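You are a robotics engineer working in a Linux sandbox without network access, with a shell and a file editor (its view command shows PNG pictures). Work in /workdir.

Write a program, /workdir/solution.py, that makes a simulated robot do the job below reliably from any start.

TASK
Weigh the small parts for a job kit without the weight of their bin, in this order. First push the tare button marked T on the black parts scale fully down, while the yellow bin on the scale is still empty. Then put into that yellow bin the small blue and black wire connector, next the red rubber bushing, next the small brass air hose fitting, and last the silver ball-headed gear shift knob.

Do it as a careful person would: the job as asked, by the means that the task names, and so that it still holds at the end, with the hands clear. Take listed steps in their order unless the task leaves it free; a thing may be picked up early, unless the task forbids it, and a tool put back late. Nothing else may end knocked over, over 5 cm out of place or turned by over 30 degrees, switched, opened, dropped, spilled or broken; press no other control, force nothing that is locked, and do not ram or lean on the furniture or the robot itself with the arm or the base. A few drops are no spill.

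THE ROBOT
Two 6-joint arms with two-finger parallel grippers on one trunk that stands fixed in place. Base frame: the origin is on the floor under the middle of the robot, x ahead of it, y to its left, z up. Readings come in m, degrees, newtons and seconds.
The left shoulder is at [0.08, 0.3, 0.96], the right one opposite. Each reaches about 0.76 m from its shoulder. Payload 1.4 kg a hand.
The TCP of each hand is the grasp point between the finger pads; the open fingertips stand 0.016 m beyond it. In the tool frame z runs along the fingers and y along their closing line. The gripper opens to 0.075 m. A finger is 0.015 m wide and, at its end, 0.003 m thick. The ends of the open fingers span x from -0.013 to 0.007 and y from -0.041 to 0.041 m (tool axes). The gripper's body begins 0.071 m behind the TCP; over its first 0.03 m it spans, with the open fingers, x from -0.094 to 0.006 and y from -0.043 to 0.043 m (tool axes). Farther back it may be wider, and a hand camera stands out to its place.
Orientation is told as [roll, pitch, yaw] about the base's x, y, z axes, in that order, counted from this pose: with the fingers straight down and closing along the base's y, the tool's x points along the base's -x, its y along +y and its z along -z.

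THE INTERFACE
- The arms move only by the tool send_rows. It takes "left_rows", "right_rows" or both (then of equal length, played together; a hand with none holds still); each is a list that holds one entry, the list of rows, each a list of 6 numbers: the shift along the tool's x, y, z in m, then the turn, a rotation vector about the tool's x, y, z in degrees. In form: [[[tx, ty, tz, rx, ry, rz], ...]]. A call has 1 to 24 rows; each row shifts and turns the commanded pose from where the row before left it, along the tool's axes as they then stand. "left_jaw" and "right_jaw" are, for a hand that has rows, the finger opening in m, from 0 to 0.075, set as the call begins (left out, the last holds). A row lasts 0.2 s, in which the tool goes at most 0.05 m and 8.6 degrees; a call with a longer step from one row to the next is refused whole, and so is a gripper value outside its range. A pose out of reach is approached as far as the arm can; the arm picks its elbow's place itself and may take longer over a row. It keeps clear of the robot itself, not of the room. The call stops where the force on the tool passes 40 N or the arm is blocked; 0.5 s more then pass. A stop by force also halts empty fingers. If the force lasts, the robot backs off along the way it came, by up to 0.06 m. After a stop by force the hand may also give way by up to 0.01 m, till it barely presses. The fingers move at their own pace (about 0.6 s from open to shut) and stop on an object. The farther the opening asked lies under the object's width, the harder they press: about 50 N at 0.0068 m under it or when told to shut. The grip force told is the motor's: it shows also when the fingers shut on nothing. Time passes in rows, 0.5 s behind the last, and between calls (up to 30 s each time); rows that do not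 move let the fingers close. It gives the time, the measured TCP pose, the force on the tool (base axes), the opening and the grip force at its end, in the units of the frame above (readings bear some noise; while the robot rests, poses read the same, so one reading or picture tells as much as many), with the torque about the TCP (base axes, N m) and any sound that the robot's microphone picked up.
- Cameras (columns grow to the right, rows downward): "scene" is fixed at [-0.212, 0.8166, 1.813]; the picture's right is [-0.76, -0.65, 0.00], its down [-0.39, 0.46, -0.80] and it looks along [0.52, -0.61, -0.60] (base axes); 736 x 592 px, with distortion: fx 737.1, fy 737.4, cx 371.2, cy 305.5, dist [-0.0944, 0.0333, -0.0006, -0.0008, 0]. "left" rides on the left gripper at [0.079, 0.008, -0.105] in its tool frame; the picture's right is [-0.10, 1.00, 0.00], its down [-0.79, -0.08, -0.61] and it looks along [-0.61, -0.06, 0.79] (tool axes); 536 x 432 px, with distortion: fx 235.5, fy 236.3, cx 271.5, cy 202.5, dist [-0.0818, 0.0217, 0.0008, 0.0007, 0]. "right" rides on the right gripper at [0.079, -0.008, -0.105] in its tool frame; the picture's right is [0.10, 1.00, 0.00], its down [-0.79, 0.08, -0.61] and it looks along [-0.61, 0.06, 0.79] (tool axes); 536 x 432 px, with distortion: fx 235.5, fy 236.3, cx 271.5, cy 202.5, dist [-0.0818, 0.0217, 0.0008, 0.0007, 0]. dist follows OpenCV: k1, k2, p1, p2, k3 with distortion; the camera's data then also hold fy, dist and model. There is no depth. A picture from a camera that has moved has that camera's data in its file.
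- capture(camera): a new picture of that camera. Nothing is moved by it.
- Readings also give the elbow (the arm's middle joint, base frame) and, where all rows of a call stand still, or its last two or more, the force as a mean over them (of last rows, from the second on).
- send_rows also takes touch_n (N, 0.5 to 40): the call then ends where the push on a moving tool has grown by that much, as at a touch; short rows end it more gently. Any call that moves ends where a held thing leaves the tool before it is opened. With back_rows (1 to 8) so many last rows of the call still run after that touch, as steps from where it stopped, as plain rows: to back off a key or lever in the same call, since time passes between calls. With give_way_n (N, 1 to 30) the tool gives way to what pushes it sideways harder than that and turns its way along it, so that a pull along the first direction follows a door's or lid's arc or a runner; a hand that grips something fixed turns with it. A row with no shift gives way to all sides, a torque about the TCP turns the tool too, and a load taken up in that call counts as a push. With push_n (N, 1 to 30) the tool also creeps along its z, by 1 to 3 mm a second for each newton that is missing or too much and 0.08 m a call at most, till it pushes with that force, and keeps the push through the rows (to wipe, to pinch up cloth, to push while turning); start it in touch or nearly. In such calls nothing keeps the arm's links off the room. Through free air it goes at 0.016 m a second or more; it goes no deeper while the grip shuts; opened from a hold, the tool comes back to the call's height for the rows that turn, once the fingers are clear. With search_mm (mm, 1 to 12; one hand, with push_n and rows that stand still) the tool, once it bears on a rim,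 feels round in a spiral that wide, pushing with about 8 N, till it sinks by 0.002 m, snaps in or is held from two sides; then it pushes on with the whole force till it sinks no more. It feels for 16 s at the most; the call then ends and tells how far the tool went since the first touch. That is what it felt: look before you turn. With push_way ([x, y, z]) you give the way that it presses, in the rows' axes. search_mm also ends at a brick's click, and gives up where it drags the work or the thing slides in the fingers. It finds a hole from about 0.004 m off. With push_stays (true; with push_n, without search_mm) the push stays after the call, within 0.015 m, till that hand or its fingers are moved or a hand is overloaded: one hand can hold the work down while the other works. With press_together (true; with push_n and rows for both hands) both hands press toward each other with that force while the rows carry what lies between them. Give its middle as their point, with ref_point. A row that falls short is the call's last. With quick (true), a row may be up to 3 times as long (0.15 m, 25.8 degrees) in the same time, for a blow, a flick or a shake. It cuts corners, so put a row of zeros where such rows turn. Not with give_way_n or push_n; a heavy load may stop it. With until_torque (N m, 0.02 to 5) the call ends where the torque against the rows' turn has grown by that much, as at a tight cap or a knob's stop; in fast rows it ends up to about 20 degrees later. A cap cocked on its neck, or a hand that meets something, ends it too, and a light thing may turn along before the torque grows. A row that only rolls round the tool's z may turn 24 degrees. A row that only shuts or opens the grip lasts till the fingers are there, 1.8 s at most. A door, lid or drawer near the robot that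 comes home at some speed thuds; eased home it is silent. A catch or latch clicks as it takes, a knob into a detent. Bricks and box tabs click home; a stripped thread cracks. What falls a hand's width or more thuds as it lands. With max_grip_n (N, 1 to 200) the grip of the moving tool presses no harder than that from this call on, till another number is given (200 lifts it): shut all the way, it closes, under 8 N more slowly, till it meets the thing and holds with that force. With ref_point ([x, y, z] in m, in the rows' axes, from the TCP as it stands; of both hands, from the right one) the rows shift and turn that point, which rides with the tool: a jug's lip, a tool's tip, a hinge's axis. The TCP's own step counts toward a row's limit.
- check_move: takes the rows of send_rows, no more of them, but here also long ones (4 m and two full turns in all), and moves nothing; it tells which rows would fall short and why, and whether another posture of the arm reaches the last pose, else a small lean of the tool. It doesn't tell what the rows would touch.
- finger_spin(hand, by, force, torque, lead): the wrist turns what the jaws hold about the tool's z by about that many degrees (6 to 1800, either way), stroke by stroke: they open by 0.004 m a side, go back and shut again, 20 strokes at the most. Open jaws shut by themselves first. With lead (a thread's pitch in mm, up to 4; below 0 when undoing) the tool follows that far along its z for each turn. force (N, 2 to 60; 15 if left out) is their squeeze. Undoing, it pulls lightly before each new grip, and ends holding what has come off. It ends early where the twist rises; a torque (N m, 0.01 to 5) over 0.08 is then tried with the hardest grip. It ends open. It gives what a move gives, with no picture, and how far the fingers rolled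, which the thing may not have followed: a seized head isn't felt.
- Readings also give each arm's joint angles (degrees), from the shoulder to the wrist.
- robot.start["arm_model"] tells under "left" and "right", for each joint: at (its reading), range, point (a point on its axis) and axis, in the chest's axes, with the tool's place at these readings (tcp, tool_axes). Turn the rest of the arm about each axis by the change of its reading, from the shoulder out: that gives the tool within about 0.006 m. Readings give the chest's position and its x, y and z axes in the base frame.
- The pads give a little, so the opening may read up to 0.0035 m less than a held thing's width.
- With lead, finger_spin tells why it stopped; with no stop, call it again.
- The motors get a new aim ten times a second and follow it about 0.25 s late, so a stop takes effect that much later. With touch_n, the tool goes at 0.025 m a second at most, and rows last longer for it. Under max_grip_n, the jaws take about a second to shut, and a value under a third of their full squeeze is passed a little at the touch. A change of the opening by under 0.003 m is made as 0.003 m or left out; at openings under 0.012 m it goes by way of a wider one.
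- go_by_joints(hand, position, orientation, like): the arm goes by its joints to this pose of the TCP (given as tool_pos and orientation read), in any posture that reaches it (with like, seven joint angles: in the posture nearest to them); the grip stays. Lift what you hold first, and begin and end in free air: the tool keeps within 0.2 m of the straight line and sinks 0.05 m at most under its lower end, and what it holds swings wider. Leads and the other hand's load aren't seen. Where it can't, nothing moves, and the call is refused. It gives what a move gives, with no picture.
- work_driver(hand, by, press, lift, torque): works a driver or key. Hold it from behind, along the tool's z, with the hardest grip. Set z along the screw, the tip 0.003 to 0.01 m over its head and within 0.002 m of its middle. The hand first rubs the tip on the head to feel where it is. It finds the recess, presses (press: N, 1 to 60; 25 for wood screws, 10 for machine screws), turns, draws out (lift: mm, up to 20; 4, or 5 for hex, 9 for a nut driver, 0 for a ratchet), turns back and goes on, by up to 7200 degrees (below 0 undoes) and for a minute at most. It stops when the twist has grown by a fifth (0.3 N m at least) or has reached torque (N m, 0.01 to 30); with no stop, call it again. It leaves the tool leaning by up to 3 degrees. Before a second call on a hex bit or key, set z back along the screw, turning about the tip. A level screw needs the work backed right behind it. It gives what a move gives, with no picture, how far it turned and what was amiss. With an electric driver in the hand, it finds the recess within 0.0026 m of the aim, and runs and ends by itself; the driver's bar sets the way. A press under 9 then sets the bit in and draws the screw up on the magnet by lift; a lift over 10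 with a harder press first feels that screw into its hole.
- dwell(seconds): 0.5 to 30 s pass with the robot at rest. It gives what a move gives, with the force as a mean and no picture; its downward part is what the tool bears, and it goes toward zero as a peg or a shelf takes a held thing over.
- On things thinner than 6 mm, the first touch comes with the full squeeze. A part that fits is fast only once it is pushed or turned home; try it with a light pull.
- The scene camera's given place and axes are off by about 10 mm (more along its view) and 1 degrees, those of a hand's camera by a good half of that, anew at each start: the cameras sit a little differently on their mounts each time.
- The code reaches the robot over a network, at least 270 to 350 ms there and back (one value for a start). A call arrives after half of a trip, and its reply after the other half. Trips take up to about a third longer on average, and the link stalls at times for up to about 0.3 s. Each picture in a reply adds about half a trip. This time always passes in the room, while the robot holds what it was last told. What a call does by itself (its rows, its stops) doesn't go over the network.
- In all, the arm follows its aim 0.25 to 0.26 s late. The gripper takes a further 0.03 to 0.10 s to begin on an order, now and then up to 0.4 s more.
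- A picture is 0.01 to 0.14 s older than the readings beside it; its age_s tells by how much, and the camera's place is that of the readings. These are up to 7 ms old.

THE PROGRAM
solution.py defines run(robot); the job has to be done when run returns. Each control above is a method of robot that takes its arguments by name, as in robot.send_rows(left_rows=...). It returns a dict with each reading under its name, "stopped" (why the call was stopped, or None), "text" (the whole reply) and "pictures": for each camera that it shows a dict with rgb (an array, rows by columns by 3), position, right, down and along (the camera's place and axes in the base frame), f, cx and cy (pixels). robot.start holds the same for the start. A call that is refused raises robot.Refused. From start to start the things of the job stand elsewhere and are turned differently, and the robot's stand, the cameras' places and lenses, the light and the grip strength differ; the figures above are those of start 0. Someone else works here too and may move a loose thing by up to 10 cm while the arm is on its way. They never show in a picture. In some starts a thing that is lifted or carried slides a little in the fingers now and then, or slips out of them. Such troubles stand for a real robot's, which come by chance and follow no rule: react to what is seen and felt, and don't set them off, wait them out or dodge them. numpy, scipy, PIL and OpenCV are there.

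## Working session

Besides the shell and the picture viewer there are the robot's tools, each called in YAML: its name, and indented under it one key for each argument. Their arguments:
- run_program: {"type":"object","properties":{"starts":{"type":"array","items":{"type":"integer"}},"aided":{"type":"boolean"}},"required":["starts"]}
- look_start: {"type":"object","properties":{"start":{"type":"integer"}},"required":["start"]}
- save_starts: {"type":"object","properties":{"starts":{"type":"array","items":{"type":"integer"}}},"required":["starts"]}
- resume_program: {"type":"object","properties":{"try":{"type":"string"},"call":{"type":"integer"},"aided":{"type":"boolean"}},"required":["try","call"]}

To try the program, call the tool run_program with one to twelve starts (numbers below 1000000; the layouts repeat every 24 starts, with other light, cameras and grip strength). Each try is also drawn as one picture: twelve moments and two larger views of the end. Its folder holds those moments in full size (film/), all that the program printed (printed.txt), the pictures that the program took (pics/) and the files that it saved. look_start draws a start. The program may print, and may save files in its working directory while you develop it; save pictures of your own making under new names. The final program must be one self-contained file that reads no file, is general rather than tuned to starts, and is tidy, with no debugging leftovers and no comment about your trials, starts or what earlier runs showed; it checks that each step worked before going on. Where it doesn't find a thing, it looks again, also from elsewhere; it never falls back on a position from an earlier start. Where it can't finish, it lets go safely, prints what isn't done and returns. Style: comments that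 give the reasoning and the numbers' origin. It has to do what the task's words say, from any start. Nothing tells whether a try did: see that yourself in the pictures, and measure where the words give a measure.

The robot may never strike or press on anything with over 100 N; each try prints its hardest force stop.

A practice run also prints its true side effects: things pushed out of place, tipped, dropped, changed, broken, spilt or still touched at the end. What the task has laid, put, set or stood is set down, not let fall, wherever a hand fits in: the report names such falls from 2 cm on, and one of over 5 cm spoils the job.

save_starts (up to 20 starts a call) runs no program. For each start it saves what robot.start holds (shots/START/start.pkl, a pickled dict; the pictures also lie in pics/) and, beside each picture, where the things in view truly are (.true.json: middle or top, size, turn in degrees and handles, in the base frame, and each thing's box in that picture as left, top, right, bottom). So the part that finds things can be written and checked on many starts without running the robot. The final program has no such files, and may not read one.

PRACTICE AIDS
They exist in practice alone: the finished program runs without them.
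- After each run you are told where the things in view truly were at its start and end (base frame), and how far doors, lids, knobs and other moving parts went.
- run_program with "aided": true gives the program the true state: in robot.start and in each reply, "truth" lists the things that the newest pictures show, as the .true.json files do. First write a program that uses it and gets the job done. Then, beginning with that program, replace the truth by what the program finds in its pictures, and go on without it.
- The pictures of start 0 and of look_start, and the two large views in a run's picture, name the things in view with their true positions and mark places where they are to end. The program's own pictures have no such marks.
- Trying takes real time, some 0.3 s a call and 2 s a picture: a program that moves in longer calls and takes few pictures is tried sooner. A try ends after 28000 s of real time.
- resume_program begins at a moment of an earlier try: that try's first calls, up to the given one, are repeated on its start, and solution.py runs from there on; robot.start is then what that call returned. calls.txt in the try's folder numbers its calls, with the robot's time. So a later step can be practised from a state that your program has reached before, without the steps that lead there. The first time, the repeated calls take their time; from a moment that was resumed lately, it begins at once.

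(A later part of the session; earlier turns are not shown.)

```bash
cd /workdir; cat src/80_job.py
```

```text
# -------------------------------------------------------------------- the job

class GivenUp(Exception):
    """A step has failed in every way that there is to do it."""


# A sighting may match this much less than a sure one and still be worth a look.
DOUBTFUL = 0.17
# Two sightings this close together are of the same thing, not moved since.
SAME_PLACE = 0.015
# "0 g" is 28 mm wide on the display, and each further digit adds 9 mm.
ZERO_WIDTH = 0.0325
# Pictures of one reading differ by up to 0.2, of two readings by 0.75 or more.
NEW_READING = 0.45
# What is added to the match of a sighting in the bin, on the plate or on the
# bench, by what the scale tells. In the bin's yellow light all parts match less.
NOT_YET_MOVED = {BIN_FLOOR: -np.inf, PLATE: -0.1, BENCH: 0.0}
ON_THE_SCALE = {BIN_FLOOR: 0.12, PLATE: -0.1, BENCH: -0.3}
OFF_THE_SCALE = {BIN_FLOOR: -0.25, PLATE: -0.2, BENCH: 0.0}
ANYWHERE = {BIN_FLOOR: 0.0, PLATE: -0.1, BENCH: 0.0}
# Holds parts of a few dozen grams with much to spare, and only dents the rubber.
GRIP_FORCE = 30
# Setting down in the far end of the bin may leave a fall of up to 3 cm itself,
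# so a part that slips from no higher is not taken up again.
HARMLESS_FALL = 0.03
# In the bin's frame: its floor, the display with the button, and the strip that
# it hides from the robot.
BIN_TARGETS = grid(np.linspace(-0.04, 0.04, 5), np.linspace(-0.075, 0.075, 7), [0.012])
PANEL_TARGETS = grid([-0.12, -0.09], np.linspace(-0.07, 0.04, 5), [0.003])
BEHIND_TARGETS = grid([0.07, 0.10, 0.13], np.linspace(-0.12, 0.12, 7), [0.0])


def apart(kind, first, second):
    return np.linalg.norm(out_of(first, kind.pivot) - out_of(second, kind.pivot))


class Job:
    """The steps of the job and what is known of the bench meanwhile."""

    def __init__(self, robot):
        self.hands = [Hand(robot, side) for side in ("left", "right")]
        self.bin_frame = None
        self.places = {}  # kind: its frame where it was last known to be
        self.pictures = {}  # kind: the picture that showed it there
        self.failures = []  # (kind, frame) where a grasp came to nothing
        self.odds = NOT_YET_MOVED  # for the part whose turn it is
        self.panel = None  # the display without that part
        self.clear_spots = np.zeros((0, 3))  # where parts have surely lain
        self.ledges = []  # where something has been felt to overhang

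    def terrain(self):
        return Terrain(self.bin_frame, self.places.items(), self.clear_spots, self.ledges)

    def nearest_first(self, spot):
        return sorted(self.hands, key=lambda hand: np.linalg.norm(hand.chain.root - spot))

    def park(self, hand):
        if np.abs(hand.command - hand.lookout(0)).max() > 0.01:
            hand.travel(hand.lookout(0), self.terrain(), jaw=FULLY_OPEN)

    def move(self, hand, goal, hover=0.0, jaw=None):
        """Travel to a read pose, once the other hand is out of the way."""
        self.park(self.hands[hand is self.hands[0]])
        return hand.travel(goal, self.terrain(), hover, jaw)

    # ---- looking

    def get_ready(self):
        for hand in self.hands:
            hand.calibrate()
        self.survey()

    def survey(self):
        """Locate the bin and take a first look at the parts that are not in it."""
        shots, old_frame = [], self.bin_frame
        for inwards in ([22, 0], [35, 10, 0]):
            for hand, inward in product(self.hands, inwards):
                hand.follow([hand.lookout(inward)])
                shots.append((hand, *hand.snapshot()))
            new_frame = locate_bin(shots)
            if new_frame is not None:
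                break
        else:
            raise GivenUp("the yellow bin was not found")
        # If the bin has been moved, its contents have gone with it.
        self.places = {kind: new_frame @ np.linalg.inv(old_frame) @ frame
                       for kind, frame in self.places.items() if self.lies_in_bin(kind)}
        self.bin_frame, self.pictures, self.odds = new_frame, {}, NOT_YET_MOVED
        for hand in self.hands:
            hand.filter, hand.terrain = PoseFilter(hand.chain, self.bin_frame), self.terrain()
        for hand, picture, read in shots:
            hand.filter.correct(picture, read, hand.mount)
        # The knob goes first, since its stem may mirror the colour of brass.
        for kind in (KNOB, CONNECTOR, BUSHING, FITTING):
            if kind not in self.places:
                self.seek(kind, [picture for _, picture, _ in shots], enough=np.inf)

    def look_from(self, hand, goal):
        """A list with the picture from a read pose; empty if the way is barred."""
        try:
            self.move(hand, goal, jaw=FULLY_OPEN)
        except Interrupted:
            self.withdraw()
            return []
        return [hand.look()]

    def view(self, hand, targets):
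        """A list with a picture of the target points from close by, if there is one."""
        tool = plan_view(hand, targets, self.terrain())
        return [] if tool is None else self.look_from(hand, hand.filter.to_read(tool))

    def view_scale(self, hand):
        """The same for the bin's floor with the display. If the bin is not where it
        was, it is sought anew."""
        targets = np.r_[BIN_TARGETS, PANEL_TARGETS]
        for each in self.hands:
            each.filter.doubt_bin()
        pictures = self.view(hand, out_of(self.bin_frame, targets))
        if pictures and pictures[0].lacks_bin:
            self.withdraw()
            self.survey()
            pictures = self.view(hand, out_of(self.bin_frame, targets))
        return pictures

    def views(self, *regions):
        """Pictures, each taken only when asked for: of each region by the nearer
        hand, then from the lookouts, then of each region by the other hand."""
        for targets in regions:
            yield from self.view(self.nearest_first(targets.mean(0))[0], targets)
        for hand, inward in product(self.hands, [22, 0]):
            yield from self.look_from(hand, hand.lookout(inward))
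        for targets in regions:
            yield from self.view(self.nearest_first(targets.mean(0))[1], targets)

    def credit(self, kind, sighting):
        """By how much a sighting is better than sure, given what else is known."""
        spot = out_of(sighting.frame, kind.pivot)
        level = float(support(self.bin_frame, spot))
        if not at_hand(self.bin_frame, spot):
            return -np.inf
        gone = apart(kind, sighting.frame, self.places[kind]) if kind in self.places else np.nan
        # A part that has left the hand may slide or roll some way, but seldom far.
        expected = gone < (0.04 if level == BIN_FLOOR else SAME_PLACE)
        astray = gone > 0.12 and kind not in self.pictures
        taken = any(np.linalg.norm(out_of(frame, other.body) - spot, axis=1).min() < 0.01
                    for other, frame in self.places.items() if other is not kind)
        failures = sum(other is kind and apart(kind, sighting.frame, frame) < SAME_PLACE
                       for other, frame in self.failures)
        return (sighting.match - kind.sure + self.odds[level] + DOUBTFUL * expected
                - 0.15 * astray - 0.2 * taken - 0.08 * failures)

    def seek(self, kind, pictures, enough=0.0, doubt=DOUBTFUL):
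        """Go through pictures until one shows the part well enough, and note the
        best sighting. Tells whether there was any worth noting."""
        best, most = None, -doubt
        for picture in pictures:
            for sighting in find_part(kind, picture, self.bin_frame):
                credit = self.credit(kind, sighting)
                if credit > most:
                    best, most = (sighting.frame, picture), credit
            if most >= enough:
                break
        if best is not None:
            self.places[kind], self.pictures[kind] = best
            if most >= 0:
                spot = out_of(best[0], kind.pivot)
                elsewhere = np.linalg.norm(self.clear_spots - spot, axis=1) > SAME_PLACE
                self.clear_spots = np.r_[self.clear_spots[elsewhere], [spot]]
        return best is not None

    def search(self, kind, pictures=(), doubt=DOUBTFUL):
        """Seek a part in these pictures, where it was last known to be, and everywhere."""
        regions = [out_of(self.bin_frame, targets) for targets in (BIN_TARGETS, BEHIND_TARGETS)]
        if kind in self.places:
            steps = max(0.04, abs(kind.body - kind.pivot).max()) * np.arange(-1, 2)
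            regions.insert(0, out_of(self.places[kind], kind.pivot) + grid(steps, steps, [0]))
        return self.seek(kind, chain(pictures, self.views(*regions)), doubt=doubt)

    def locate(self, kind):
        """Find a part's pose from two pictures, the second one from close by."""
        for _ in range(3):
            frame, picture = self.places.get(kind), self.pictures.get(kind)
            # Failing all else, even a faint likeness is worth a closer look.
            if not (self.search(kind) or self.search(kind, doubt=2 * DOUBTFUL)):
                raise GivenUp(f"the {kind.name} was not found")
            if picture is None or apart(kind, frame, self.places[kind]) > SAME_PLACE:
                continue
            # A picture that cuts the part off would favour a pose that it shows whole.
            if picture.shows(picture.project(out_of(self.places[kind], kind.body))).all():
                self.places[kind] = fit_part(
                    kind, [picture, self.pictures[kind]],
                    out_of(self.places[kind], kind.pivot), self.bin_frame).frame
            return

    def read_panel(self, pictures=()):
        """The scale's button and display, from these pictures or else from new
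        ones; None if they cannot be made out."""
        for picture in chain(pictures, self.views(out_of(self.bin_frame, PANEL_TARGETS))):
            panel = read_scale(picture, self.bin_frame)
            if panel is not None and panel.legible:
                return panel
        return None

    # ---- taring

    def press(self, hand, depth):
        """Aim the shut fingertips at a point so deep below the top of the button."""
        planned = button = self.panel.button
        tool = plan_press(hand, button, self.terrain())
        if tool is None:
            raise Interrupted("the button is out of reach")
        self.move(hand, hand.filter.to_read(tool), 0.06, jaw=0.0)
        for height in (0.035, 0.015):
            picture = hand.look()
            panel = read_scale(picture, self.bin_frame)
            if panel is not None:
                tool, button = shifted(tool, panel.button - button), panel.button
            if np.linalg.norm(button - planned) > SAME_PLACE or picture.lacks_bin:
                raise Interrupted("the button is no longer where it was seen")
            hand.lower(tool, height)
        hand.lower(tool, 0.006)
        hand.follow([shifted(hand.command, -(0.006 + depth) * UP)], 0.004)

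    def tare(self):
        """Push T down to its stop, until the display shows zero."""
        self.panel = self.read_panel()
        # The arm yields 1 mm for each 0.45 N, so aiming 18 mm below the button
        # presses with some 8 N; its stroke is only 2 mm.
        for rank, depth in [(0, 0.018), (0, 0.03), (1, 0.03), (0, 0.05)]:
            if self.panel is None:
                raise GivenUp("the scale's display and T button were not found")
            hand = self.nearest_first(self.panel.button)[rank]
            with suppress(Interrupted):
                self.press(hand, depth)
            hand.rise(0.05 + depth)
            picture = hand.look()
            self.panel = self.read_panel(self.view_scale(hand) if picture.lacks_bin else [picture])
            if self.panel is not None and self.panel.text_width < ZERO_WIDTH:
                return
        raise GivenUp("the display does not go to zero")

    # ---- moving a part

    def choose_grasp(self, kind, failed, slide_price):
        """The hand and the grasp for a part, or two Nones. A slide and the farther
        hand are thought of only while there is no good way; a good one costs 3 to 7."""
        frame, plans = self.places[kind], []
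        for hand, (plan, extra) in product(self.nearest_first(frame[:3, 3]),
                                           [(plan_transfer, 0), (plan_slide, slide_price)]):
            grasp = plan(hand, kind, frame, self.terrain(), failed)
            if grasp is not None:
                plans.append((grasp.price + extra, hand, grasp))
                if grasp.price < 7.5:
                    break
        return min(plans, key=lambda plan: plan[0])[1:] if plans else (None, None)

    def grip(self, hand, kind, grasp, wary):
        """Close the jaws on a part, and tell its pose in the tool frame. The hand's
        slanting view on the way may be poor, so it calls the grasp off only if wary."""
        planned = frame = self.places[kind]
        tool = grasp.tool
        self.move(hand, hand.filter.to_read(tool), 0.06, jaw=grasp.opening)
        for height in (0.06, 0.025):
            hand.lower(tool, height)
            picture, spot = hand.look(), out_of(frame, kind.pivot)
            if (picture.shows(picture.project(spot[None]))[0]
                    and not behind_bin(self.bin_frame, picture.frame[:3, 3], spot)):
                match, seen = aim_at(kind, picture, frame, self.bin_frame)
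                if match > kind.sure - 0.3 and apart(kind, seen, planned) < 0.01:
                    frame, tool = seen, shifted(grasp.tool, seen[:3, 3] - planned[:3, 3])
                elif wary:
                    raise Interrupted("the part is no longer where it was seen")
        for height in (0.008, 0):
            hand.lower(tool, height)
        hand.set_jaws(0, max_grip_n=GRIP_FORCE)
        if hand.opening < THINNEST_HOLD:
            self.failures.append((kind, frame))
            raise Interrupted("the jaws shut on nothing")
        held = np.linalg.inv(hand.true) @ frame
        hand.cargo, hand.last_held_at = out_of(held, kind.body), hand.true
        return held

    def note_ledge(self, hand):
        """If the hand has been stopped farther out than the bin, something overhangs
        there; how far is not known, so the next try stays 18 mm short of this one."""
        x, y, z = hand.outline(hand.read).T
        front = np.where(z > UNDER_LEDGE, x, 0).argmax()
        if x[front] - 0.018 > out_of(self.bin_frame, BIN_CORNERS)[:, 0].max():
            self.ledges.append((x[front] - 0.018, y[front]))

    def slide(self, hand, kind, held, grasp):
        """Move a gripped part barely off the bench, so that it cannot fall."""
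        taken_at = hand.true
        with suppress(Interrupted):
            for share, height in [(0.3, 0.004), (0.6, 0.004), (0.9, 0.002), (1, 0), (1, 0)]:
                hand.lower(nudged(taken_at, share * grasp.slide), height)
        level_part = twist_between(taken_at, hand.last_held_at) * [1, 1, 0, 0, 0, 1]
        self.places[kind] = nudged(taken_at, level_part) @ held
        del self.pictures[kind]
        hand.let_go(grasp.opening)

    def set_down(self, hand, tool, width, fall=0.0):
        """Carry the held part to a true pose of the tool, from which it has so far
        left to fall, and let go there."""
        hand.rise(0.04)
        height = self.move(hand, hand.filter.to_read(tool), 0.04)
        if hand.look().lacks_bin and in_bin(self.bin_frame, tool[:3, 3]):
            raise Interrupted("the bin is no longer where it was seen")
        # Coming to rest a little early is no harm: the part then lies on another.
        with suppress(Interrupted):
            for share in (0.8, 0.5, 0.2, 0):
                hand.lower(tool, share * height)
        short = (hand.true - tool)[:3, 3]
        if not hand.holding or np.linalg.norm(short) > 0.02 or fall + short[2] > GREATEST_FALL:
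            raise Interrupted("the part has not arrived")
        hand.let_go(width + LET_GO)

    def carry(self, hand, kind, held, grip):
        """Take a gripped part to the bin, or failing that back, and note where it
        should now lie. Tells from what height it slipped out, else 0."""
        taken_at, width = hand.true, max(grip.width, hand.opening)
        del self.places[kind], self.pictures[kind]
        release = plan_release(hand, kind, held, self.terrain(), grip._replace(width=width))
        if release is not None:
            with suppress(Interrupted):
                self.set_down(hand, release.tool, width, release.fall)
                self.places[kind] = shifted(release.tool @ held, -release.fall * UP)
                return 0.0
        if hand.holding:
            with suppress(Interrupted):
                self.set_down(hand, taken_at, width)
        x, y, z = spot = out_of(hand.last_held_at @ held, kind.pivot)
        level = support(self.bin_frame, spot)
        self.places[kind] = resting(kind, kind.rests[0], x, y, 0, level)
        hand.let_go(hand.opening + LET_GO * hand.holding)
        return z - level - kind.low_middle

    def trace(self, hand, kind):
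        """Find where a part has ended, with the scale as a witness. Gives the panel."""
        pictures = self.view_scale(hand)
        panel = self.read_panel(pictures)
        self.odds = ANYWHERE
        if panel is not None and self.panel is not None:
            changed = text_change(self.panel, panel) > NEW_READING
            self.odds = ON_THE_SCALE if changed else OFF_THE_SCALE
        # A part that weighs but does not show lies under the others.
        if not self.search(kind, pictures) and self.odds is not ON_THE_SCALE:
            raise GivenUp(f"the {kind.name} has been lost")
        return panel

    def lies_in_bin(self, kind):
        return kind in self.places and in_bin(self.bin_frame, out_of(self.places[kind], kind.pivot))

    def put_in(self, kind):
        """Set a part down in the bin, and see that it lies there. One that has
        fallen in is taken up again and set down, if the hand can get at it."""
        self.odds, failed, fall, panel = NOT_YET_MOVED, [], 0.0, None
        slide_price = 2  # for the extra handling; doubled each time, so that it ends
        for _ in range(10):
            self.locate(kind)
            hand, grasp = self.choose_grasp(kind, failed, slide_price)
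            if self.lies_in_bin(kind) and (grasp is None or len(failed) > 1):
                break
            if grasp is None:
                # What no hand can get at may well be something else.
                self.failures += 2 * [(kind, self.places[kind])]
                continue
            try:
                held = self.grip(hand, kind, grasp, wary=len(failed) % 2 == 0)
            except Interrupted as trouble:
                failed.append(grasp)
                if isinstance(trouble, Blocked):
                    self.note_ledge(hand)
                hand.let_go(grasp.opening)
                continue
            if grasp.slide is not None:
                self.slide(hand, kind, held, grasp)
                slide_price *= 2
                continue
            fall = self.carry(hand, kind, held, grasp.grip)
            panel = self.trace(hand, kind)
            if self.lies_in_bin(kind) and (fall < HARMLESS_FALL or kind not in self.pictures):
                break
            failed = failed + [grasp] if fall < HARMLESS_FALL else []
        if not self.lies_in_bin(kind):
            raise GivenUp(f"the {kind.name} could not be gripped and carried")
        if fall >= HARMLESS_FALL:
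            print(f"The {kind.name} slipped and fell into the bin; it was not set down again.")
        self.panel = panel

    def withdraw(self):
        """Leave both hands open and clear of everything."""
        for hand in self.hands:
            if hand.filter is not None:
                with suppress(Interrupted):
                    self.park(hand)


def run(robot):
    job = Job(robot)
    steps = [("finding the bin", job.get_ready), ("taring the scale", job.tare)]
    steps += [(f"putting the {kind.name} in", partial(job.put_in, kind)) for kind in JOB_ORDER]
    try:
        while steps:
            steps[0][1]()
            del steps[0]
    except (GivenUp, Interrupted) as reason:
        print(f"Stopped, because {reason}. Not done: {', '.join(name for name, _ in steps)}.")
    job.withdraw()
```

```bash
cd /workdir; cat src/70_hand.py; cat dev/inject.py; cat dev/spy.py
```

```text
# -------------------------------------------------------------------- a hand

# In free air the tool trails its command by less than this, so no more is made
# up for. Staying still higher above it means that the hand bears on something.
MOST_LAG = np.r_[[0.015] * 3, np.radians([2.0] * 3)]
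RESTING_LAG = 0.02
# The thinnest place that is gripped is 8 mm wide, and may read 3.5 mm less.
THINNEST_HOLD = 0.003


class Interrupted(Exception):
    """A step went wrong; the caller backs off, looks and tries again."""


class Blocked(Interrupted):
    """The hand has come to rest on something on its way down."""


class Hand:
    """One arm with its gripper and camera."""

    def __init__(self, robot, side):
        self.robot, self.side, self.reply = robot, side, robot.start
        self.sign = 1 if side == "left" else -1
        self.chain = Chain(robot.start, side)
        self.command = self.read
        # The first picture stands for the camera when a view is planned.
        self.blank = Picture(robot.start["pictures"][side])
        self.told = np.linalg.inv(self.read) @ self.blank.frame
        self.blank.hidden = hand_silhouette(self.blank, self.told, FULLY_OPEN)
        self.balance = white_balance(self.blank.rgb)
        self.mount, self.filter, self.terrain = self.told, None, None
        self.cargo = np.zeros((0, 3))  # points of the held part, in tool axes
        self.last_held_at = None

    @property
    def read(self):
        turned = Rotation.from_euler("xyz", self.reply[self.side + "_orientation"], degrees=True)
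        return pose(turned.as_matrix() @ FINGERS_DOWN, self.reply[self.side + "_tool_pos"])

    @property
    def true(self):
        return self.filter.true(self.read)

    @property
    def opening(self):
        return self.reply[self.side + "_width"]

    @property
    def lens(self):
        return self.mount[:3, 3]

    @property
    def holding(self):
        return len(self.cargo) > 0

    def lookout(self, inward):
        """A read pose high over the bench's edge, turned toward the other hand by
        so many degrees, from which the camera sees this side of the bench."""
        bearing = -self.sign * inward
        place = self.chain.root + turn([0, 0, np.radians(bearing)]) @ [0.36, 0, 0]
        return pose(hand_axes(bearing, 33, 0), [*place[:2], BENCH + 0.2])

    def send(self, rows, jaw=None, **options):
        if jaw is not None:
            options[self.side + "_jaw"] = float(np.clip(jaw, 0, FULLY_OPEN))
        try:
            self.reply = self.robot.send_rows(**{self.side + "_rows": [rows]}, **options)
        except self.robot.Refused as refusal:
            self.command = self.read
            raise Interrupted(refusal) from refusal
        trouble = self.reply["stopped"] or ""
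        if self.holding:
            self.last_held_at = self.true
            # The robot tells of a loss before the jaws have had time to close.
            if self.opening < THINNEST_HOLD or "left the tool" in trouble:
                self.cargo, trouble = self.cargo[:0], "the part has slipped out"
        if trouble:
            self.command = self.read
            raise Interrupted(trouble)

    def set_jaws(self, opening, **options):
        self.send([[0.0] * 6], opening, **options)

    def follow(self, path, pace=0.03, jaw=None):
        """Command the poses one after the other; pace is in metres per row."""
        rows = []
        for goal in path:
            twist = twist_between(self.command, goal)
            # The hand sways when a nearly straight elbow moves briskly, so a row
            # changes its bend by a twelfth at most.
            bends = [max(self.chain.angles(tool)[2], 8) for tool in (self.command, goal)]
            count = 1 + int(max(np.linalg.norm(twist[:3]) / pace, 12 * np.ptp(np.log(bends)),
                                np.degrees(np.linalg.norm(twist[3:])) / 7))
            for _ in range(count):
                to_tool = self.command[:3, :3].T / count
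                rows.append([*(to_tool @ twist[:3]).tolist(),
                             *np.degrees(to_tool @ twist[3:]).tolist()])
                self.command = nudged(self.command, twist / count)
        for first in range(0, len(rows), 24):
            self.send(rows[first:first + 24], jaw)

    def snapshot(self):
        """A picture whose pose rests on the readings alone, and those readings."""
        picture = Picture(self.robot.capture(camera=self.side)["pictures"][self.side])
        picture.rgb = cv2.transform(picture.rgb, self.balance)
        read = picture.frame @ np.linalg.inv(self.told)
        picture.frame = read @ self.mount
        picture.hidden = hand_silhouette(picture, self.mount, self.opening)
        cargo = picture.pixels(into(self.mount, self.cargo)).round().astype(np.int32)
        if self.holding:
            cv2.fillConvexPoly(picture.hidden, cv2.convexHull(cargo), 1)
        return picture, read

    def calibrate(self):
        """Rise from below the bench's top and find how the camera really sits, by
        the outline of the fingers against the wall."""
        self.follow([pose(FINGERS_DOWN, [0.3, 0.3 * self.sign, 1.0])], 0.04, FULLY_OPEN)
        best = 0.5
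        for heading in (0, -20, 20):
            self.follow([pose(hand_axes(heading * self.sign, 62, 0),
                              [0.4, 0.3 * self.sign, 1.22])], 0.04)
            mount, share = fit_mount(self.told, [(self.snapshot()[0], self.opening)])
            if share > best:
                self.mount, best = mount, share
            if share > 0.8:
                break

    def look(self):
        """A picture with its true pose; the bin in it, if any, corrects the filter."""
        picture, read = self.snapshot()
        self.filter.correct(picture, read, self.mount)
        return picture

    def outline(self, tool, opening=0.0):
        """True places of points on the hand and its load, for a read pose."""
        shape = np.r_[hand_points(max(opening, self.opening), self.lens), self.cargo]
        return out_of(self.filter.true(tool), shape)

    def drawn_in(self, tool, allowed):
        """A read pose, drawn toward the arm's root by what it trespasses too much."""
        excess = np.clip(self.terrain.trespass(self.outline(tool)) - allowed, 0, 0.06)
        return shifted(tool, -excess * unit((tool[:3, 3] - self.chain.root) * [1, 1, 0]))

    def raised(self, tool, height):
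        """A read pose, lifted so that the fingertips stay clear of any overhang."""
        return self.drawn_in(self.chain.lifted(tool, height),
                             self.terrain.trespass(self.outline(tool)))

    def travel(self, goal, terrain, hover=0.0, jaw=None):
        """Go by the joints to at least hover above a read pose, with 2 cm or more to
        spare beside and under the hand. Tells how high above it the hand has come."""
        self.terrain = terrain
        first, last = self.chain.angles(self.command), self.chain.angles(goal)
        count = 2 + int(abs(last - first).max() / 2.5)
        allowed = np.linspace(terrain.trespass(self.outline(self.command)),
                              terrain.trespass(self.outline(goal)), count)
        steps = [self.drawn_in(self.chain.forward(angles), limit)
                 for angles, limit in zip(np.linspace(first, last, count), allowed)]
        need = terrain.sunk(np.array([self.outline(step, jaw or 0) for step in steps]), 0.02)
        # The soft arm dips by up to 4 cm as it sets off from full stretch, so an empty
        # hand starts higher; a part is carried low, so that it would not fall far.
        need += np.linspace(0.02 if self.holding else 0.06, 0.02, count)
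        need[-1] = max(need[-1], hover)
        # One hump: the hand rises early and comes down late.
        need = ndimage.maximum_filter1d(np.clip(need, 0, None), 7, mode="nearest")
        heights = np.minimum(np.maximum.accumulate(need), np.maximum.accumulate(need[::-1])[::-1])
        path = [self.raised(step, height) for step, height in zip(steps, heights)]
        if heights[0] > 0.005:
            self.follow(path[:1], 0.015)
        self.follow(path[2:-1:2] + path[-1:], jaw=jaw)
        return heights[-1]

    def lower(self, goal, height):
        """Come down to a height above a true pose. The soft joints trail their
        command by up to a centimetre, but steadily while the way stays the same,
        so the present lag is added."""
        lag = np.clip(twist_between(self.read, self.command), -MOST_LAG, MOST_LAG)
        self.follow([nudged(self.raised(self.filter.to_read(goal), height), lag)], 0.01)
        if self.read[2, 3] - self.command[2, 3] > RESTING_LAG:
            raise Blocked("the hand has come to rest on something")

    def rise(self, height):
        self.follow([self.raised(self.command, height)], 0.015)

    def let_go(self, opening):
        """Open the jaws so far and rise clear of what they held."""
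        self.cargo = self.cargo[:0]
        self.set_jaws(opening)
        with suppress(Interrupted):
            self.rise(0.05)

# ---- dev only: lets go of a part in mid-carry, to exercise the recovery
INJ={}
@wrap(Job,'get_ready')
def _(old,j):
    rng=INJ['rng']=np.random.default_rng(int(j.hands[0].blank.rgb.sum())%100000)
    INJ['todo']=set(rng.choice(['connector','bushing','fitting','knob'],2,replace=False)); log('INJECT',INJ['todo']); old(j)
@wrap(Hand,'follow')
def _(old,h,path,*a,**k):
    if h.holding and len(path)>3 and NOW.get('kind') in INJ['todo']:
        INJ['todo'].discard(NOW['kind']); n=INJ['rng'].integers(1,len(path)+1)
        old(h,path[:n],*a,**k); at=h.true; kind,held=NOW['held']
        log('  INJECTED DROP',NOW['kind'],'%d/%d'%(n,len(path)),pdesc(kind,at@held,h.filter.bin_frame))
        cargo,h.cargo=h.cargo,h.cargo[:0]
        h.set_jaws(h.opening+0.012); h.cargo=cargo; h.set_jaws(0)
        return
    old(h,path,*a,**k)

# ---- dev logging
import pickle,time,traceback
NAMES=dict(zip([k.name for k in JOB_ORDER],['wire connector','sway bar bushing','air fitting','shift knob']))
LOG=[]; TRUTH={}; _out=open('out.txt','w'); NOW={}
def log(*a): _out.write(' '.join(map(str,a))+'\n'); _out.flush()
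def mm(v): return (np.asarray(v)*1000).round().astype(int).tolist()
class Spy:
    def __init__(s,r): s.r=r; s.start=r.start; s.Refused=r.Refused; TRUTH.update({t['name']:t for t in r.start.get('truth',[])})
    def send_rows(s,**k):
        o=s.r.send_rows(**k); NOW['t']=o['clock']
        if o['stopped'] or 'sound' in o['text'].lower(): log('   !! %.0f'%o['clock'],o['stopped'],[l for l in o['text'].split('\n') if 'sound' in l.lower()])
        return o
    def capture(s,**k):
        o=s.r.capture(**k); TRUTH.update({t['name']:t for t in o.get('truth',[])}); return o
def tpos(k,B):
    t=TRUTH.get(NAMES[k.name]); b=TRUTH.get('parts bin')
    if not t: return ''
    TB=flat_pose(*b['centre'][:2],PLATE,np.radians(b['yaw']-180))
    return 'truth %s yaw %d tilt %d'%(mm(into(TB,t['centre'])),t['yaw'],t['tilt'])
def desc(h,T):
    z=T[:3,2]; hd=np.degrees(np.arctan2(z[1],z[0])); tl=np.degrees(np.arccos(-z[2])); rl=np.degrees(turn_vector(hand_axes(hd,tl,0).T@T[:3,:3])[2])
    R=h.filter.to_read(T); return '%s h%d t%d r%d room%d'%(h.side,hd,tl,rl,h.chain.room(R[:3,:3],R[:3,3]))
def pdesc(k,F,B): return '%s yaw %d tilt %d'%(mm(into(B,out_of(F,k.middle))),np.degrees(np.arctan2(F[1,0],F[0,0])),np.degrees(np.arccos(np.clip(F[2,2],-1,1))))
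def keep(h,p,B):
    import sys
    f=sys._getframe(3); tag=f.f_code.co_name+' '+NOW.get('kind','')
    d=dict(p.__dict__); d['rgb']=cv2.imencode('.png',p.rgb)[1]; d['hidden']=cv2.imencode('.png',p.hidden)[1]; p.index=len(LOG)
    LOG.append(dict(tag=tag,side=h.side,pic=d,truth=dict(TRUTH),bin=B,mount=h.mount,opening=h.opening,cargo=h.cargo,state=h.filter.state.copy(),read=h.read)); log('   look',len(LOG)-1,h.side,tag,'nobin' if p.lacks_bin else '')
def wrap(owner,name):
    def deco(f):
        old=getattr(owner,name) if owner else globals()[name]
        def new(*a,**k): return f(old,*a,**k)
        setattr(owner,name,new) if owner else globals().__setitem__(name,new)
    return deco
@wrap(Hand,'look')
def _(old,h):
    p=old(h); keep(h,p,h.filter.bin_frame); return p
@wrap(Hand,'lower')
def _(old,h,G,z):
    try: old(h,G,z)
    finally:
        e=twist_between(h.read,h.raised(h.filter.to_read(G),z)); l=twist_between(h.read,h.command)
        if z==0 or l[2]<-0.014: log('   lower',round(z,3),'err',mm(e[:3]),np.degrees(e[3:]).round().astype(int).tolist(),'lag',mm(l[:3]))
@wrap(Hand,'follow')
def _(old,h,path,*a,**k):
    if h.filter is not None:
        B=h.filter.bin_frame; sh=hand_points(max(h.opening,k.get('jaw') or 0),h.lens); P=np.concatenate([into(B,out_of(h.filter.true(T),sh)) for T in path])+[0,0,PLATE]
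        def box(lo,hi): return np.linalg.norm(np.clip(np.maximum(lo-P,P-hi),0,None),axis=1).min()
        d=dict(rest=min(box([.09,.1,1.028],[.16,.18,1.038]),box([.09,.37,1.028],[.16,.45,1.038])),bottle=np.hypot(np.clip(np.hypot(P[:,0]+.021,P[:,1]-.473)-.037,0,None),np.clip(P[:,2]-1.155,0,None)).min(),compr=box([-.04,-.41,.9],[.18,-.30,1.037]))
        for n,v in d.items():
            if v<.015: log('   NEAR',n,mm(v))
    old(h,path,*a,**k)
@wrap(None,'fit_mount')
def _(old,*a):
    r=old(*a); log('mount %.2f'%r[1]); return r
@wrap(None,'locate_bin')
def _(old,shots):
    r=old(shots); NOW['shots']=shots; log('bin',r is not None and (mm(r[:2,3]),round(np.degrees(turn_vector(r[:3,:3])[2]),1)),TRUTH.get('parts bin',{}).get('centre')); return r
@wrap(Job,'credit')
def _(old,j,k,s):
    if 'shots' in NOW:
        for h,p,r in NOW.pop('shots'): keep(h,p,j.bin_frame)
    c=old(j,k,s)
    if c>-0.17: log('     %s match %.2f credit %.2f'%(k.name[-7:],s.match,c),pdesc(k,s.frame,j.bin_frame))
    return c
@wrap(Job,'seek')
def _(old,j,k,*a,**kw):
    r=old(j,k,*a,**kw); log('  seek',k.name,r and pdesc(k,j.places[k],j.bin_frame),r and 'pic %d'%j.pictures[k].index,tpos(k,j.bin_frame)); return r
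@wrap(Job,'locate')
def _(old,j,k):
    NOW['kind']=k.name.split()[1]; log('LOCATE',k.name,'clock',NOW.get('t')); old(j,k); log('  located',pdesc(k,j.places[k],j.bin_frame),tpos(k,j.bin_frame))
@wrap(None,'plan_transfer')
def _(old,h,k,*a):
    t=time.process_time(); g=old(h,k,*a); log('  plan',g and 'price %.1f w%d open%d %s'%(g.price,g.grip.width*1000,g.opening*1000,desc(h,g.tool)),'cpu %.0f'%(time.process_time()-t))
    NOW.setdefault('plans',[]).append(dict(side=h.side,kind=k.name,frame=a[0],parts=[(o.name,f) for o,f in a[1].parts],clear=a[1].clear_spots,state=h.filter.state.copy(),mount=h.mount,bin=h.filter.bin_frame)); return g
@wrap(None,'plan_slide')
def _(old,h,k,*a):
    g=old(h,k,*a); log('  slideplan',g and 'price %.1f %s'%(g.price,desc(h,g.tool))); return g
@wrap(Job,'slide')
def _(old,j,h,k,held,g):
    old(j,h,k,held,g); log('  SLID %d %d to'%(np.linalg.norm(g.slide[:3])*1000,np.degrees(g.slide[5])),pdesc(k,j.places[k],j.bin_frame))
@wrap(None,'aim_at')
def _(old,k,p,F,B):
    r=old(k,p,F,B); log('   aim %.2f'%r.match,mm(r.frame[:3,3]-F[:3,3])); return r
@wrap(None,'read_scale')
def _(old,p,B):
    r=old(p,B); log('   panel',r and (mm(into(B,r.button)),mm(r.text_width),bool(r.legible))); return r
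@wrap(Job,'press')
def _(old,j,h,d):
    old(j,h,d); log('  pressed',h.side,mm(out_of(h.true,FINGERTIP)-j.panel.button),h.reply[h.side+'_ft_force'])
@wrap(Job,'grip')
def _(old,j,h,k,g,wary):
    try: r=old(j,h,k,g,wary)
    except Interrupted as e: log('  GRIP FAILED',e); raise
    log('  gripped',h.opening,h.reply[h.side+'_finger_force'],'seat',mm(out_of(r,k.pivot))); NOW['held']=k,r; return r
@wrap(Job,'set_down')
def _(old,j,h,T,*w):
    k,held=NOW['held']; log('  set down',desc(h,T),pdesc(k,T@held,j.bin_frame),'fall',mm(out_of(T@held,k.middle)[2]-BIN_FLOOR-k.low_middle))
    try: old(j,h,T,*w)
    except Interrupted as e: log('  CARRY FAILED',e,'at',pdesc(k,h.true@held,j.bin_frame)); raise
@wrap(None,'text_change')
def _(old,a,b):
    r=old(a,b); log('   change %.2f'%r); return r
_run=run
def run(robot):
    try: _run(Spy(robot))
    except Exception: log(traceback.format_exc()); raise
    finally:
        log('END',NOW.get('t'),'bin',TRUTH.get('parts bin',{}).get('centre'),TRUTH.get('parts bin',{}).get('yaw')); pickle.dump(LOG,open('log.pkl','wb')); pickle.dump(NOW.get('plans'),open('plans.pkl','wb'))
```

```bash
cd /workdir; cat src/60_planning.py
```

```text
# ------------------------------------------------------------------- planning

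# Poses are ranked by a price: a sum of penalties, each scaled so that a price
# of 1 stands for a flaw that is still harmless.

# The camera's housing reaches 0.016 to 0.018 m from the lens, and is taken as a ball.
CAMERA_HOUSING = 0.018 * unit(np.delete(grid(*[[-1, 0, 1]] * 3), 13, 0))
# A ledge that has stopped the hand is taken to leave room up to here.
UNDER_LEDGE = BENCH + 0.08


class Terrain:
    """Height map of the bench, the scale, the bin and the given parts, with the
    area that is known to be clear: from the robot up to the given spots, and
    short of the ledges, each given by the x and y of its near edge."""

    CELL, CORNER, SHAPE = 0.002, np.array([-0.2, -1.0]), (700, 1000)

    def __init__(self, bin_frame, parts, clear_spots, ledges):
        self.bin_frame, self.parts = bin_frame, list(parts)
        self.clear_spots, self.ledges, self.swollen = clear_spots, ledges, {}
        self.height = np.full(self.SHAPE, BENCH, np.float32)
        x, y = grid(np.arange(*SCALE_X, 0.001), np.arange(-0.1, 0.1, 0.001)).T
        inset = np.minimum(BIN_HALF_WIDTH - abs(x), BIN_HALF_LENGTH - abs(y))
        z = np.select([inset > BIN_WALL, inset > 0, abs(y) < SCALE_Y[1]],
                      [BIN_WALL, rim_height(y), 0], -1)
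        self.add(out_of(bin_frame, np.c_[x, y, z]))
        for kind, frame in self.parts:
            for piece in kind.pieces:
                # Lines between all pairs of its points fill a convex piece.
                pairs = out_of(frame, piece)
                self.add(np.linspace(pairs[:, None], pairs[None], 9).reshape(-1, 3))

    def without(self, kind, *elsewhere):
        """The same with a part taken away, or else moved to another frame."""
        parts = [part for part in self.parts if part[0] is not kind]
        return Terrain(self.bin_frame, parts + [(kind, frame) for frame in elsewhere],
                       self.clear_spots, self.ledges)

    @cached_property
    def beyond(self):
        """Each cell's distance from the clear area. There is a hand's width beside
        a part, and more toward the robot, but things may overhang just past it."""
        edge = out_of(self.bin_frame, [SCALE_X[0] - 0.01, 0, 0])[0]
        spots = np.r_[self.clear_spots, out_of(self.bin_frame, BIN_CORNERS)][:, :2]
        depth = spots[:, :1] - edge
        corners = np.concatenate([spots + way for sign in (-1, 1) for way in (
            [0, sign * 0.05], depth * [-1, sign * 0.35] + [0, sign * 0.05])])
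        unknown = np.ones(self.SHAPE, np.uint8)
        unknown[:round((edge - self.CORNER[0]) / self.CELL)] = 0
        cv2.fillConvexPoly(unknown, cv2.convexHull(
            np.rint((corners - self.CORNER)[:, ::-1] / self.CELL).astype(np.int32)), 0)
        return cv2.distanceTransform(unknown, cv2.DIST_L2, 5).reshape(-1) * self.CELL

    def trespass(self, points):
        """How far the points (last axis but one) reach out of the clear area. Down
        on the bench it is 2 cm wider, as the parts themselves take that room."""
        x, y, z = np.moveaxis(points, -1, 0)
        out = self.beyond.take(self.cells(points), mode="clip") - np.clip(BENCH + 0.06 - z, 0, 0.02)
        for edge, middle in self.ledges:
            out = np.maximum(out, (x - edge) * (z > UNDER_LEDGE) * (abs(y - middle) < 0.1))
        return np.clip(out, 0, None).max(-1)

    def cells(self, points):
        cell = np.rint((points[..., :2] - self.CORNER) / self.CELL).astype(np.int32)
        return cell[..., 0] * self.SHAPE[1] + cell[..., 1]

    def add(self, points):
        np.maximum.at(self.height.reshape(-1), self.cells(points), points[:, 2])

    def sunk(self, points, margin):
        """How far the deepest point (last axis but one) lies under the top of
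        anything within the margin beside it."""
        if margin not in self.swollen:
            size = 2 * round(margin / self.CELL) + 1
            disc = cv2.getStructuringElement(cv2.MORPH_ELLIPSE, (size, size))
            self.swollen[margin] = cv2.dilate(self.height, disc).reshape(-1)
        tops = self.swollen[margin].take(self.cells(points), mode="clip")
        return (tops - points[..., 2]).max(-1)


def hand_points(opening, lens):
    """Points on fingers, gripper body, camera and its stalk, in tool axes; close
    enough together that a wall with its margins cannot pass between them."""
    levels = np.r_[0.016, 0.013, np.arange(0.010, -0.072, -0.008)]
    shell = block((-0.094, 0.007), (-0.048, 0.048), (-0.10, -0.071))
    on_edge = ((shell == shell.min(0)) | (shell == shell.max(0))).sum(1) >= 2
    stalk = np.linspace([0, 0, -0.115], lens + [0.008, 0, -0.008], 10)
    return np.concatenate([finger_points(opening, sign, levels, 3) for sign in (-1, 1)]
                          + [shell[on_edge], stalk, lens + CAMERA_HOUSING]).astype(np.float32)


class Attitudes:
    """A fan of hand orientations for working near one place.

    The arm reaches the bench only with the fingers leaning outward, by up to 60
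    degrees, and the camera then hangs under the hand; so every grasp and every
    release is found by search. Each orientation is held both as it will be read
    (for the reach) and as it will truly be (for everything else).
    """

    def __init__(self, pose_filter, place, headings, tilts, rolls):
        self.chain = pose_filter.chain
        outward = place - self.chain.root
        bearing = np.degrees(np.arctan2(outward[1], outward[0]))
        self.angles = grid(headings, tilts, rolls)
        self.veer, self.tilt, self.roll = self.angles.T
        angles = self.angles + [bearing, 0, 0]
        read = np.tile(pose(np.eye(3), place), (len(angles), 1, 1))
        read[:, :3, :3] = (Rotation.from_euler("ZY", angles[:, :2] * [1, -1], degrees=True)
                           * Rotation.from_matrix(FINGERS_DOWN)
                           * Rotation.from_euler("Z", angles[:, 2:], degrees=True)).as_matrix()
        twist = pose_filter.effects(read) @ pose_filter.state
        self.read, self.shift = read[:, :3, :3], twist[:, :3]
        self.true = Rotation.from_rotvec(twist[:, 3:]).as_matrix() @ self.read

    def room(self, index, tcp):
        return self.chain.room(self.read[index], tcp - self.shift[index])

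    def points(self, index, tcp, local):
        return (local @ self.true[index].swapaxes(-1, -2).astype(np.float32)
                + tcp[..., None, :].astype(np.float32))


def room_price(room):
    """Near a joint's limit there is little left for the last corrections."""
    return np.where(room < 4, np.inf, np.clip(18 - room, 0, None) / 20)


# With a slide, which is a twist of the tool, the part is only moved over the bench.
Grasp = namedtuple("Grasp", "price tool grip opening slide", defaults=(None,))


def plan_grasps(hand, kind, frame, terrain, failed, shaky_price):
    """Collision-free grasps of a part, cheapest first and unlike each other.
    Those turned much like one of the failed ones cost more."""
    fan = Attitudes(hand.filter, out_of(frame, kind.middle), np.arange(-72, 73, 4),
                    np.arange(6, 69, 2), np.arange(-96, 97, 8))
    closing = fan.true[:, :, 1]
    slant = np.degrees(np.arcsin(abs(closing[:, 2])))
    found, ceiling = [], np.inf
    for grip in kind.grips:
        skew = np.zeros(len(slant))
        if grip.along is not None:
            skew = np.degrees(np.arccos(np.minimum(abs(closing @ frame[:3, :3] @ grip.along), 1)))
        if grip.around is not None:
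            skew = np.degrees(np.arcsin(abs(closing @ frame[:3, :3] @ grip.around)))
        base = (grip.price + (skew / 14) ** 2 + (slant / 16) ** 2 + (fan.veer / 60) ** 2
                + (fan.tilt / 70) ** 2 + np.where((skew < 20) & (slant < 25), 0, LAST_RESORT))
        tips = np.concatenate([finger_points(grip.width, sign, [0.010, 0.016]) for sign in (-1, 1)])
        # 12 mm of air on either side of the part, or 6 mm where it is tight; the
        # part sits on the pads' middle line, at the TCP or nearer the tips.
        for (air, air_price), (seat, seat_price) in product(
                [(0.012, 0), (0.006, 0.8)],
                [((-0.004, 0, 0.001), 0), ((-0.003, 0, 0.006), 0.2), ((0, 0, 0.010), 0.7)]):
            index = np.flatnonzero((skew < 30) & (slant < 40) & (base < ceiling))
            opening = min(grip.width + 2 * air, FULLY_OPEN)
            tcp = out_of(frame, grip.point) - fan.true[index] @ seat
            near = fan.room(index, tcp) > 4
            tried, tcp = index[near], tcp[near]
            points = fan.points(tried, tcp, hand_points(opening, hand.lens))
            # The hand keeps 2.5 mm over what is under it; up to 4 mm of that
            # may be won by gripping higher.
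            rise = np.clip(terrain.sunk(points, 0.002) + 0.0025, 0, None)
            tcp = tcp + rise[:, None] * UP
            tight = terrain.sunk(points, 0.006) > rise + 0.002
            inset = (PAD_CORNER - (seat - rise[:, None] * fan.true[tried, 2])[:, ::2]).min(1)
            too_low = grip.floor - into(frame, fan.points(tried, tcp, tips))[..., 2].min(1)
            price = (base[tried] + air_price + seat_price + rise / 0.004 + 0.5 * tight
                     + shaky_price * (inset < kind.inset) + 3 * room_price(fan.room(tried, tcp))
                     + (np.clip(too_low, 0, None) / 0.002) ** 2
                     + (terrain.trespass(points) / 0.005) ** 2)
            found += [Grasp(price[k], pose(fan.true[tried[k]], tcp[k]), grip, opening)
                      for k in np.argsort(price + 1e3 * (rise > 0.004))[:400]
                      if rise[k] <= 0.004 and price[k] < ceiling]
            # A better release seldom makes up for more than this.
            ceiling = min((grasp.price + 3 for grasp in found), default=np.inf)
    chosen = []
    for grasp in sorted(found, key=lambda grasp: grasp.price):
        if len(chosen) == 30 or grasp.price > ceiling:
            break
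        # Unlike: turned by some 15 degrees or shifted by 4 mm.
        if all(np.abs((grasp.tool - other.tool)[:3] / [0.25, 0.25, 0.25, 0.004]).max() > 1
               for other in chosen):
            chosen.append(grasp)
    for k, grasp in enumerate(chosen):
        turns = [np.linalg.norm(twist_between(grasp.tool, other.tool)[3:]) for other in failed]
        chosen[k] = grasp._replace(price=grasp.price + 2 * np.sum(np.less(turns, 0.35)))
    return sorted(chosen, key=lambda grasp: grasp.price)


Release = namedtuple("Release", "price tool fall angles")
# The jaws open by this much to let go; more would only need room in the bin.
LET_GO = 0.012
# A part is never let go from higher; a fall of 5 cm would spoil the job.
GREATEST_FALL = 0.045


class ReleasePlanner:
    """Where and how one hand can let a part go low inside the bin: anywhere in
    coarse steps, or in fine ones near an earlier answer."""

    def __init__(self, hand, terrain, width, near=None):
        self.terrain = terrain
        middle = out_of(terrain.bin_frame, [0, 0, 0.025])
        if near is None:
            spots = out_of(terrain.bin_frame, grid(
                np.arange(-0.04, 0.041, 0.008), np.arange(-0.075, 0.076, 0.01), [0.025]))
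            angles = np.arange(-48, 49, 12), np.arange(8, 73, 4), np.arange(-108, 109, 12)
        else:
            steps = np.arange(-3, 4)
            spots = [*near.tool[:2, 3], middle[2]] + grid(0.002 * steps, 0.002 * steps, [0])
            angles = near.angles[:, None] + np.outer([3, 1, 3], steps)
        self.fan = fan = Attitudes(hand.filter, middle, *angles)
        shape = hand_points(width + LET_GO, hand.lens)
        rows = []
        for k in range(len(fan.true)):
            tcp = spots[fan.room(k, spots - 0.01 * UP) > 4]
            # The camera alone rules out most, and is quickly tested.
            tcp = tcp[terrain.sunk(fan.points(k, tcp, hand.lens + CAMERA_HOUSING), 0.004) < 0.035]
            points = fan.points(k, tcp, shape)
            lowest = tcp[:, 2] + terrain.sunk(points, 0.004) + 0.003
            roomy = tcp[:, 2] + terrain.sunk(points, 0.010) + 0.003
            rows.append(np.c_[np.full(len(tcp), k), tcp[:, :2], lowest, roomy][
                lowest < BIN_FLOOR + 0.06])
        rows = np.concatenate(rows)
        self.index, self.tcp, self.roomy = rows[:, 0].astype(int), rows[:, 1:4], rows[:, 4]

    def best(self, kind, grip, held):
        """The cheapest release of a part whose pose in the tool frame is held."""
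        if len(self.index) == 0:
            return None
        points = self.fan.points(self.index, self.tcp, out_of(held, kind.body).astype(np.float32))
        rise = np.clip(self.terrain.sunk(points, 0.006) + 0.001, 0, None)
        tcp = self.tcp + rise[:, None] * UP
        turned = self.fan.true[self.index]
        centre = into(self.terrain.bin_frame, tcp + turned @ out_of(held, kind.middle))
        fall = centre[:, 2] - BIN_WALL - kind.low_middle
        allowed = fall < GREATEST_FALL - 0.005
        for twist in {-grip.twist, 0, grip.twist}:
            body = (kind.body - grip.point) @ turn(np.radians(twist) * Z_AXIS) + grip.point
            spread = into(self.terrain.bin_frame, self.fan.points(
                self.index, self.tcp, out_of(held, body[ConvexHull(body).vertices])))
            allowed &= np.all(abs(spread[..., :2]) + 0.006 < BIN_CORNERS[:, :2].max(0), (1, 2))
        tight = (np.clip(self.roomy - tcp[:, 2], 0, 0.01)
                 + np.clip(self.terrain.sunk(points, 0.012) - rise, 0, 0.01))
        # A fall of 2 cm is no longer setting down, hence the steep rise toward it.
        # Lying too far to the front takes room from the parts that follow.
        ahead = centre[:, 1] - kind.spot
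        price = ((np.clip(fall, 0, None) / 0.011) ** 2 + tight / 0.012
                 + np.maximum(ahead / 0.025, -ahead / 0.08) + abs(centre[:, 0]) / 0.1
                 + (self.fan.veer[self.index] / 60) ** 2 + (self.fan.roll[self.index] / 150) ** 2
                 + room_price(self.fan.room(self.index, tcp)) + np.where(allowed, 0, np.inf))
        k = price.argmin()
        if price[k] == np.inf:
            return None
        return Release(price[k], pose(turned[k], tcp[k]), fall[k], self.fan.angles[self.index[k]])


def plan_release(hand, kind, held, terrain, grip):
    """The best release for a part in the hand, or None."""
    release = None
    for _ in range(3):
        release = ReleasePlanner(hand, terrain, grip.width, release).best(kind, grip, held)
        if release is None:
            break
    return release


def plan_transfer(hand, kind, frame, terrain, failed):
    """The grasp that is cheapest together with the release it allows, or None."""
    emptied, planners = terrain.without(kind), {}
    best, least = None, np.inf
    for grasp in plan_grasps(hand, kind, frame, terrain, failed, 2 * LAST_RESORT):
        if grasp.price >= least:
            break
        grip = grasp.grip
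        if grip.width not in planners:
            planners[grip.width] = ReleasePlanner(hand, emptied, grip.width)
        release = planners[grip.width].best(kind, grip, np.linalg.inv(grasp.tool) @ frame)
        if release and grasp.price + release.price < least:
            least = grasp.price + release.price
            best = grasp._replace(price=least)
    return best


def can_slide(hand, tool, shape, slide, terrain):
    """Whether the tool, with these points riding on it, can make a move over the bench."""
    points = np.array([out_of(nudged(tool, share * slide), shape)
                       for share in np.linspace(0, 1, 15)])
    sunk, out = terrain.sunk(points, 0.002), terrain.trespass(points)
    end = hand.filter.to_read(nudged(tool, slide))
    return (sunk.max() < max(sunk[0], 0) + 0.004 and sunk[-1] < 0.004
            and out.max() < out[0] + 0.003 and hand.chain.room(end[:3, :3], end[:3, 3]) > 12)


def plan_slide(hand, kind, frame, terrain, failed):
    """A grasp for drawing a part 7 cm toward the arm or turning it by 40 degrees,
    priced together with the transfer from there, or None. Far out on the bench only
    the fingertips reach a part, which is hold enough to slide it but not to lift it;
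    and how low it can be set down depends on how it is turned in the hand."""
    emptied, body = terrain.without(kind), out_of(frame, kind.body)
    if body[:, 2].min() > BENCH + 0.01:
        return None
    toward = unit((hand.chain.root - frame[:3, 3]) * [1, 1, 0])
    grasps, plans = plan_grasps(hand, kind, frame, terrain, failed, 0), []
    for length, yaw in [(0.07, 0), *product([0.07, 0], np.radians([-40, 40]))]:
        slide = np.r_[length * toward, 0, 0, yaw]
        for grasp in grasps:
            end = nudged(grasp.tool, slide) @ np.linalg.inv(grasp.tool) @ frame
            shape = np.r_[into(grasp.tool, body), hand_points(grasp.opening, hand.lens)]
            # The part has to end well short of the bench's edge.
            if (at_hand(terrain.bin_frame, out_of(end, kind.body) + 0.035 * toward).all()
                    and can_slide(hand, grasp.tool, shape, slide, emptied)):
                transfer = plan_transfer(hand, kind, end, terrain.without(kind, end), [])
                if transfer is not None:
                    plans.append(grasp._replace(price=grasp.price + transfer.price, slide=slide))
                break
    return min(plans, key=lambda plan: plan.price, default=None)


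def plan_press(hand, button, terrain):
    """The most upright pose with the shut fingertips on the button, or None."""
    fan = Attitudes(hand.filter, button, np.arange(-24, 25, 8), np.arange(10, 61, 3),
                    np.arange(-48, 49, 12))
    index = np.arange(len(fan.true))
    tcp = button - fan.true @ FINGERTIP
    shape = hand_points(0, hand.lens)
    behind_tips = fan.points(index, tcp, shape[shape[:, 2] < -0.01])
    price = (fan.tilt / 30 + (fan.veer / 30) ** 2 + (fan.roll / 40) ** 2
             + room_price(fan.room(index, tcp))
             + np.where(terrain.sunk(behind_tips, 0.012) < -0.008, 0, np.inf))
    k = price.argmin()
    return pose(fan.true[k], tcp[k]) if price[k] < np.inf else None


def plan_view(hand, targets, terrain):
    """The pose from which the hand's camera sees most of the target points."""
    centre = targets.mean(0)
    fan = Attitudes(hand.filter, centre, np.arange(-30, 31, 15), np.arange(20, 61, 10),
                    np.arange(-100, 101, 25))
    places = centre + grid(np.arange(-0.24, 0.03, 0.03), np.arange(-0.18, 0.19, 0.03),
                           [0.12, 0.15, 0.18, 0.21])
    shape = hand_points(FULLY_OPEN, hand.lens)[::4]
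    best, least = None, np.inf
    for k, axes in enumerate(fan.true):
        tcp = places[fan.room(k, places) > 10]
        points = fan.points(k, tcp, shape)
        tcp = tcp[(terrain.sunk(points, 0.02) < -0.025) & (terrain.trespass(points) < 0.005)]
        eyes = (tcp + axes @ hand.lens)[:, None]
        seen = hand.blank.shows(hand.blank.pixels((targets - eyes) @ axes @ hand.mount[:3, :3]), 15)
        seen &= ~behind_bin(terrain.bin_frame, eyes, targets)
        # Among equals, the steeper and the less twisted view is taken.
        price = (unit(centre - eyes[:, 0])[:, 2] / 4 - seen.mean(1)
                 + (fan.roll[k] / 400) ** 2 + (fan.veer[k] / 200) ** 2)
        if len(price) and price.min() < least:
            best, least = pose(axes, tcp[price.argmin()]), price.min()
    return best
```

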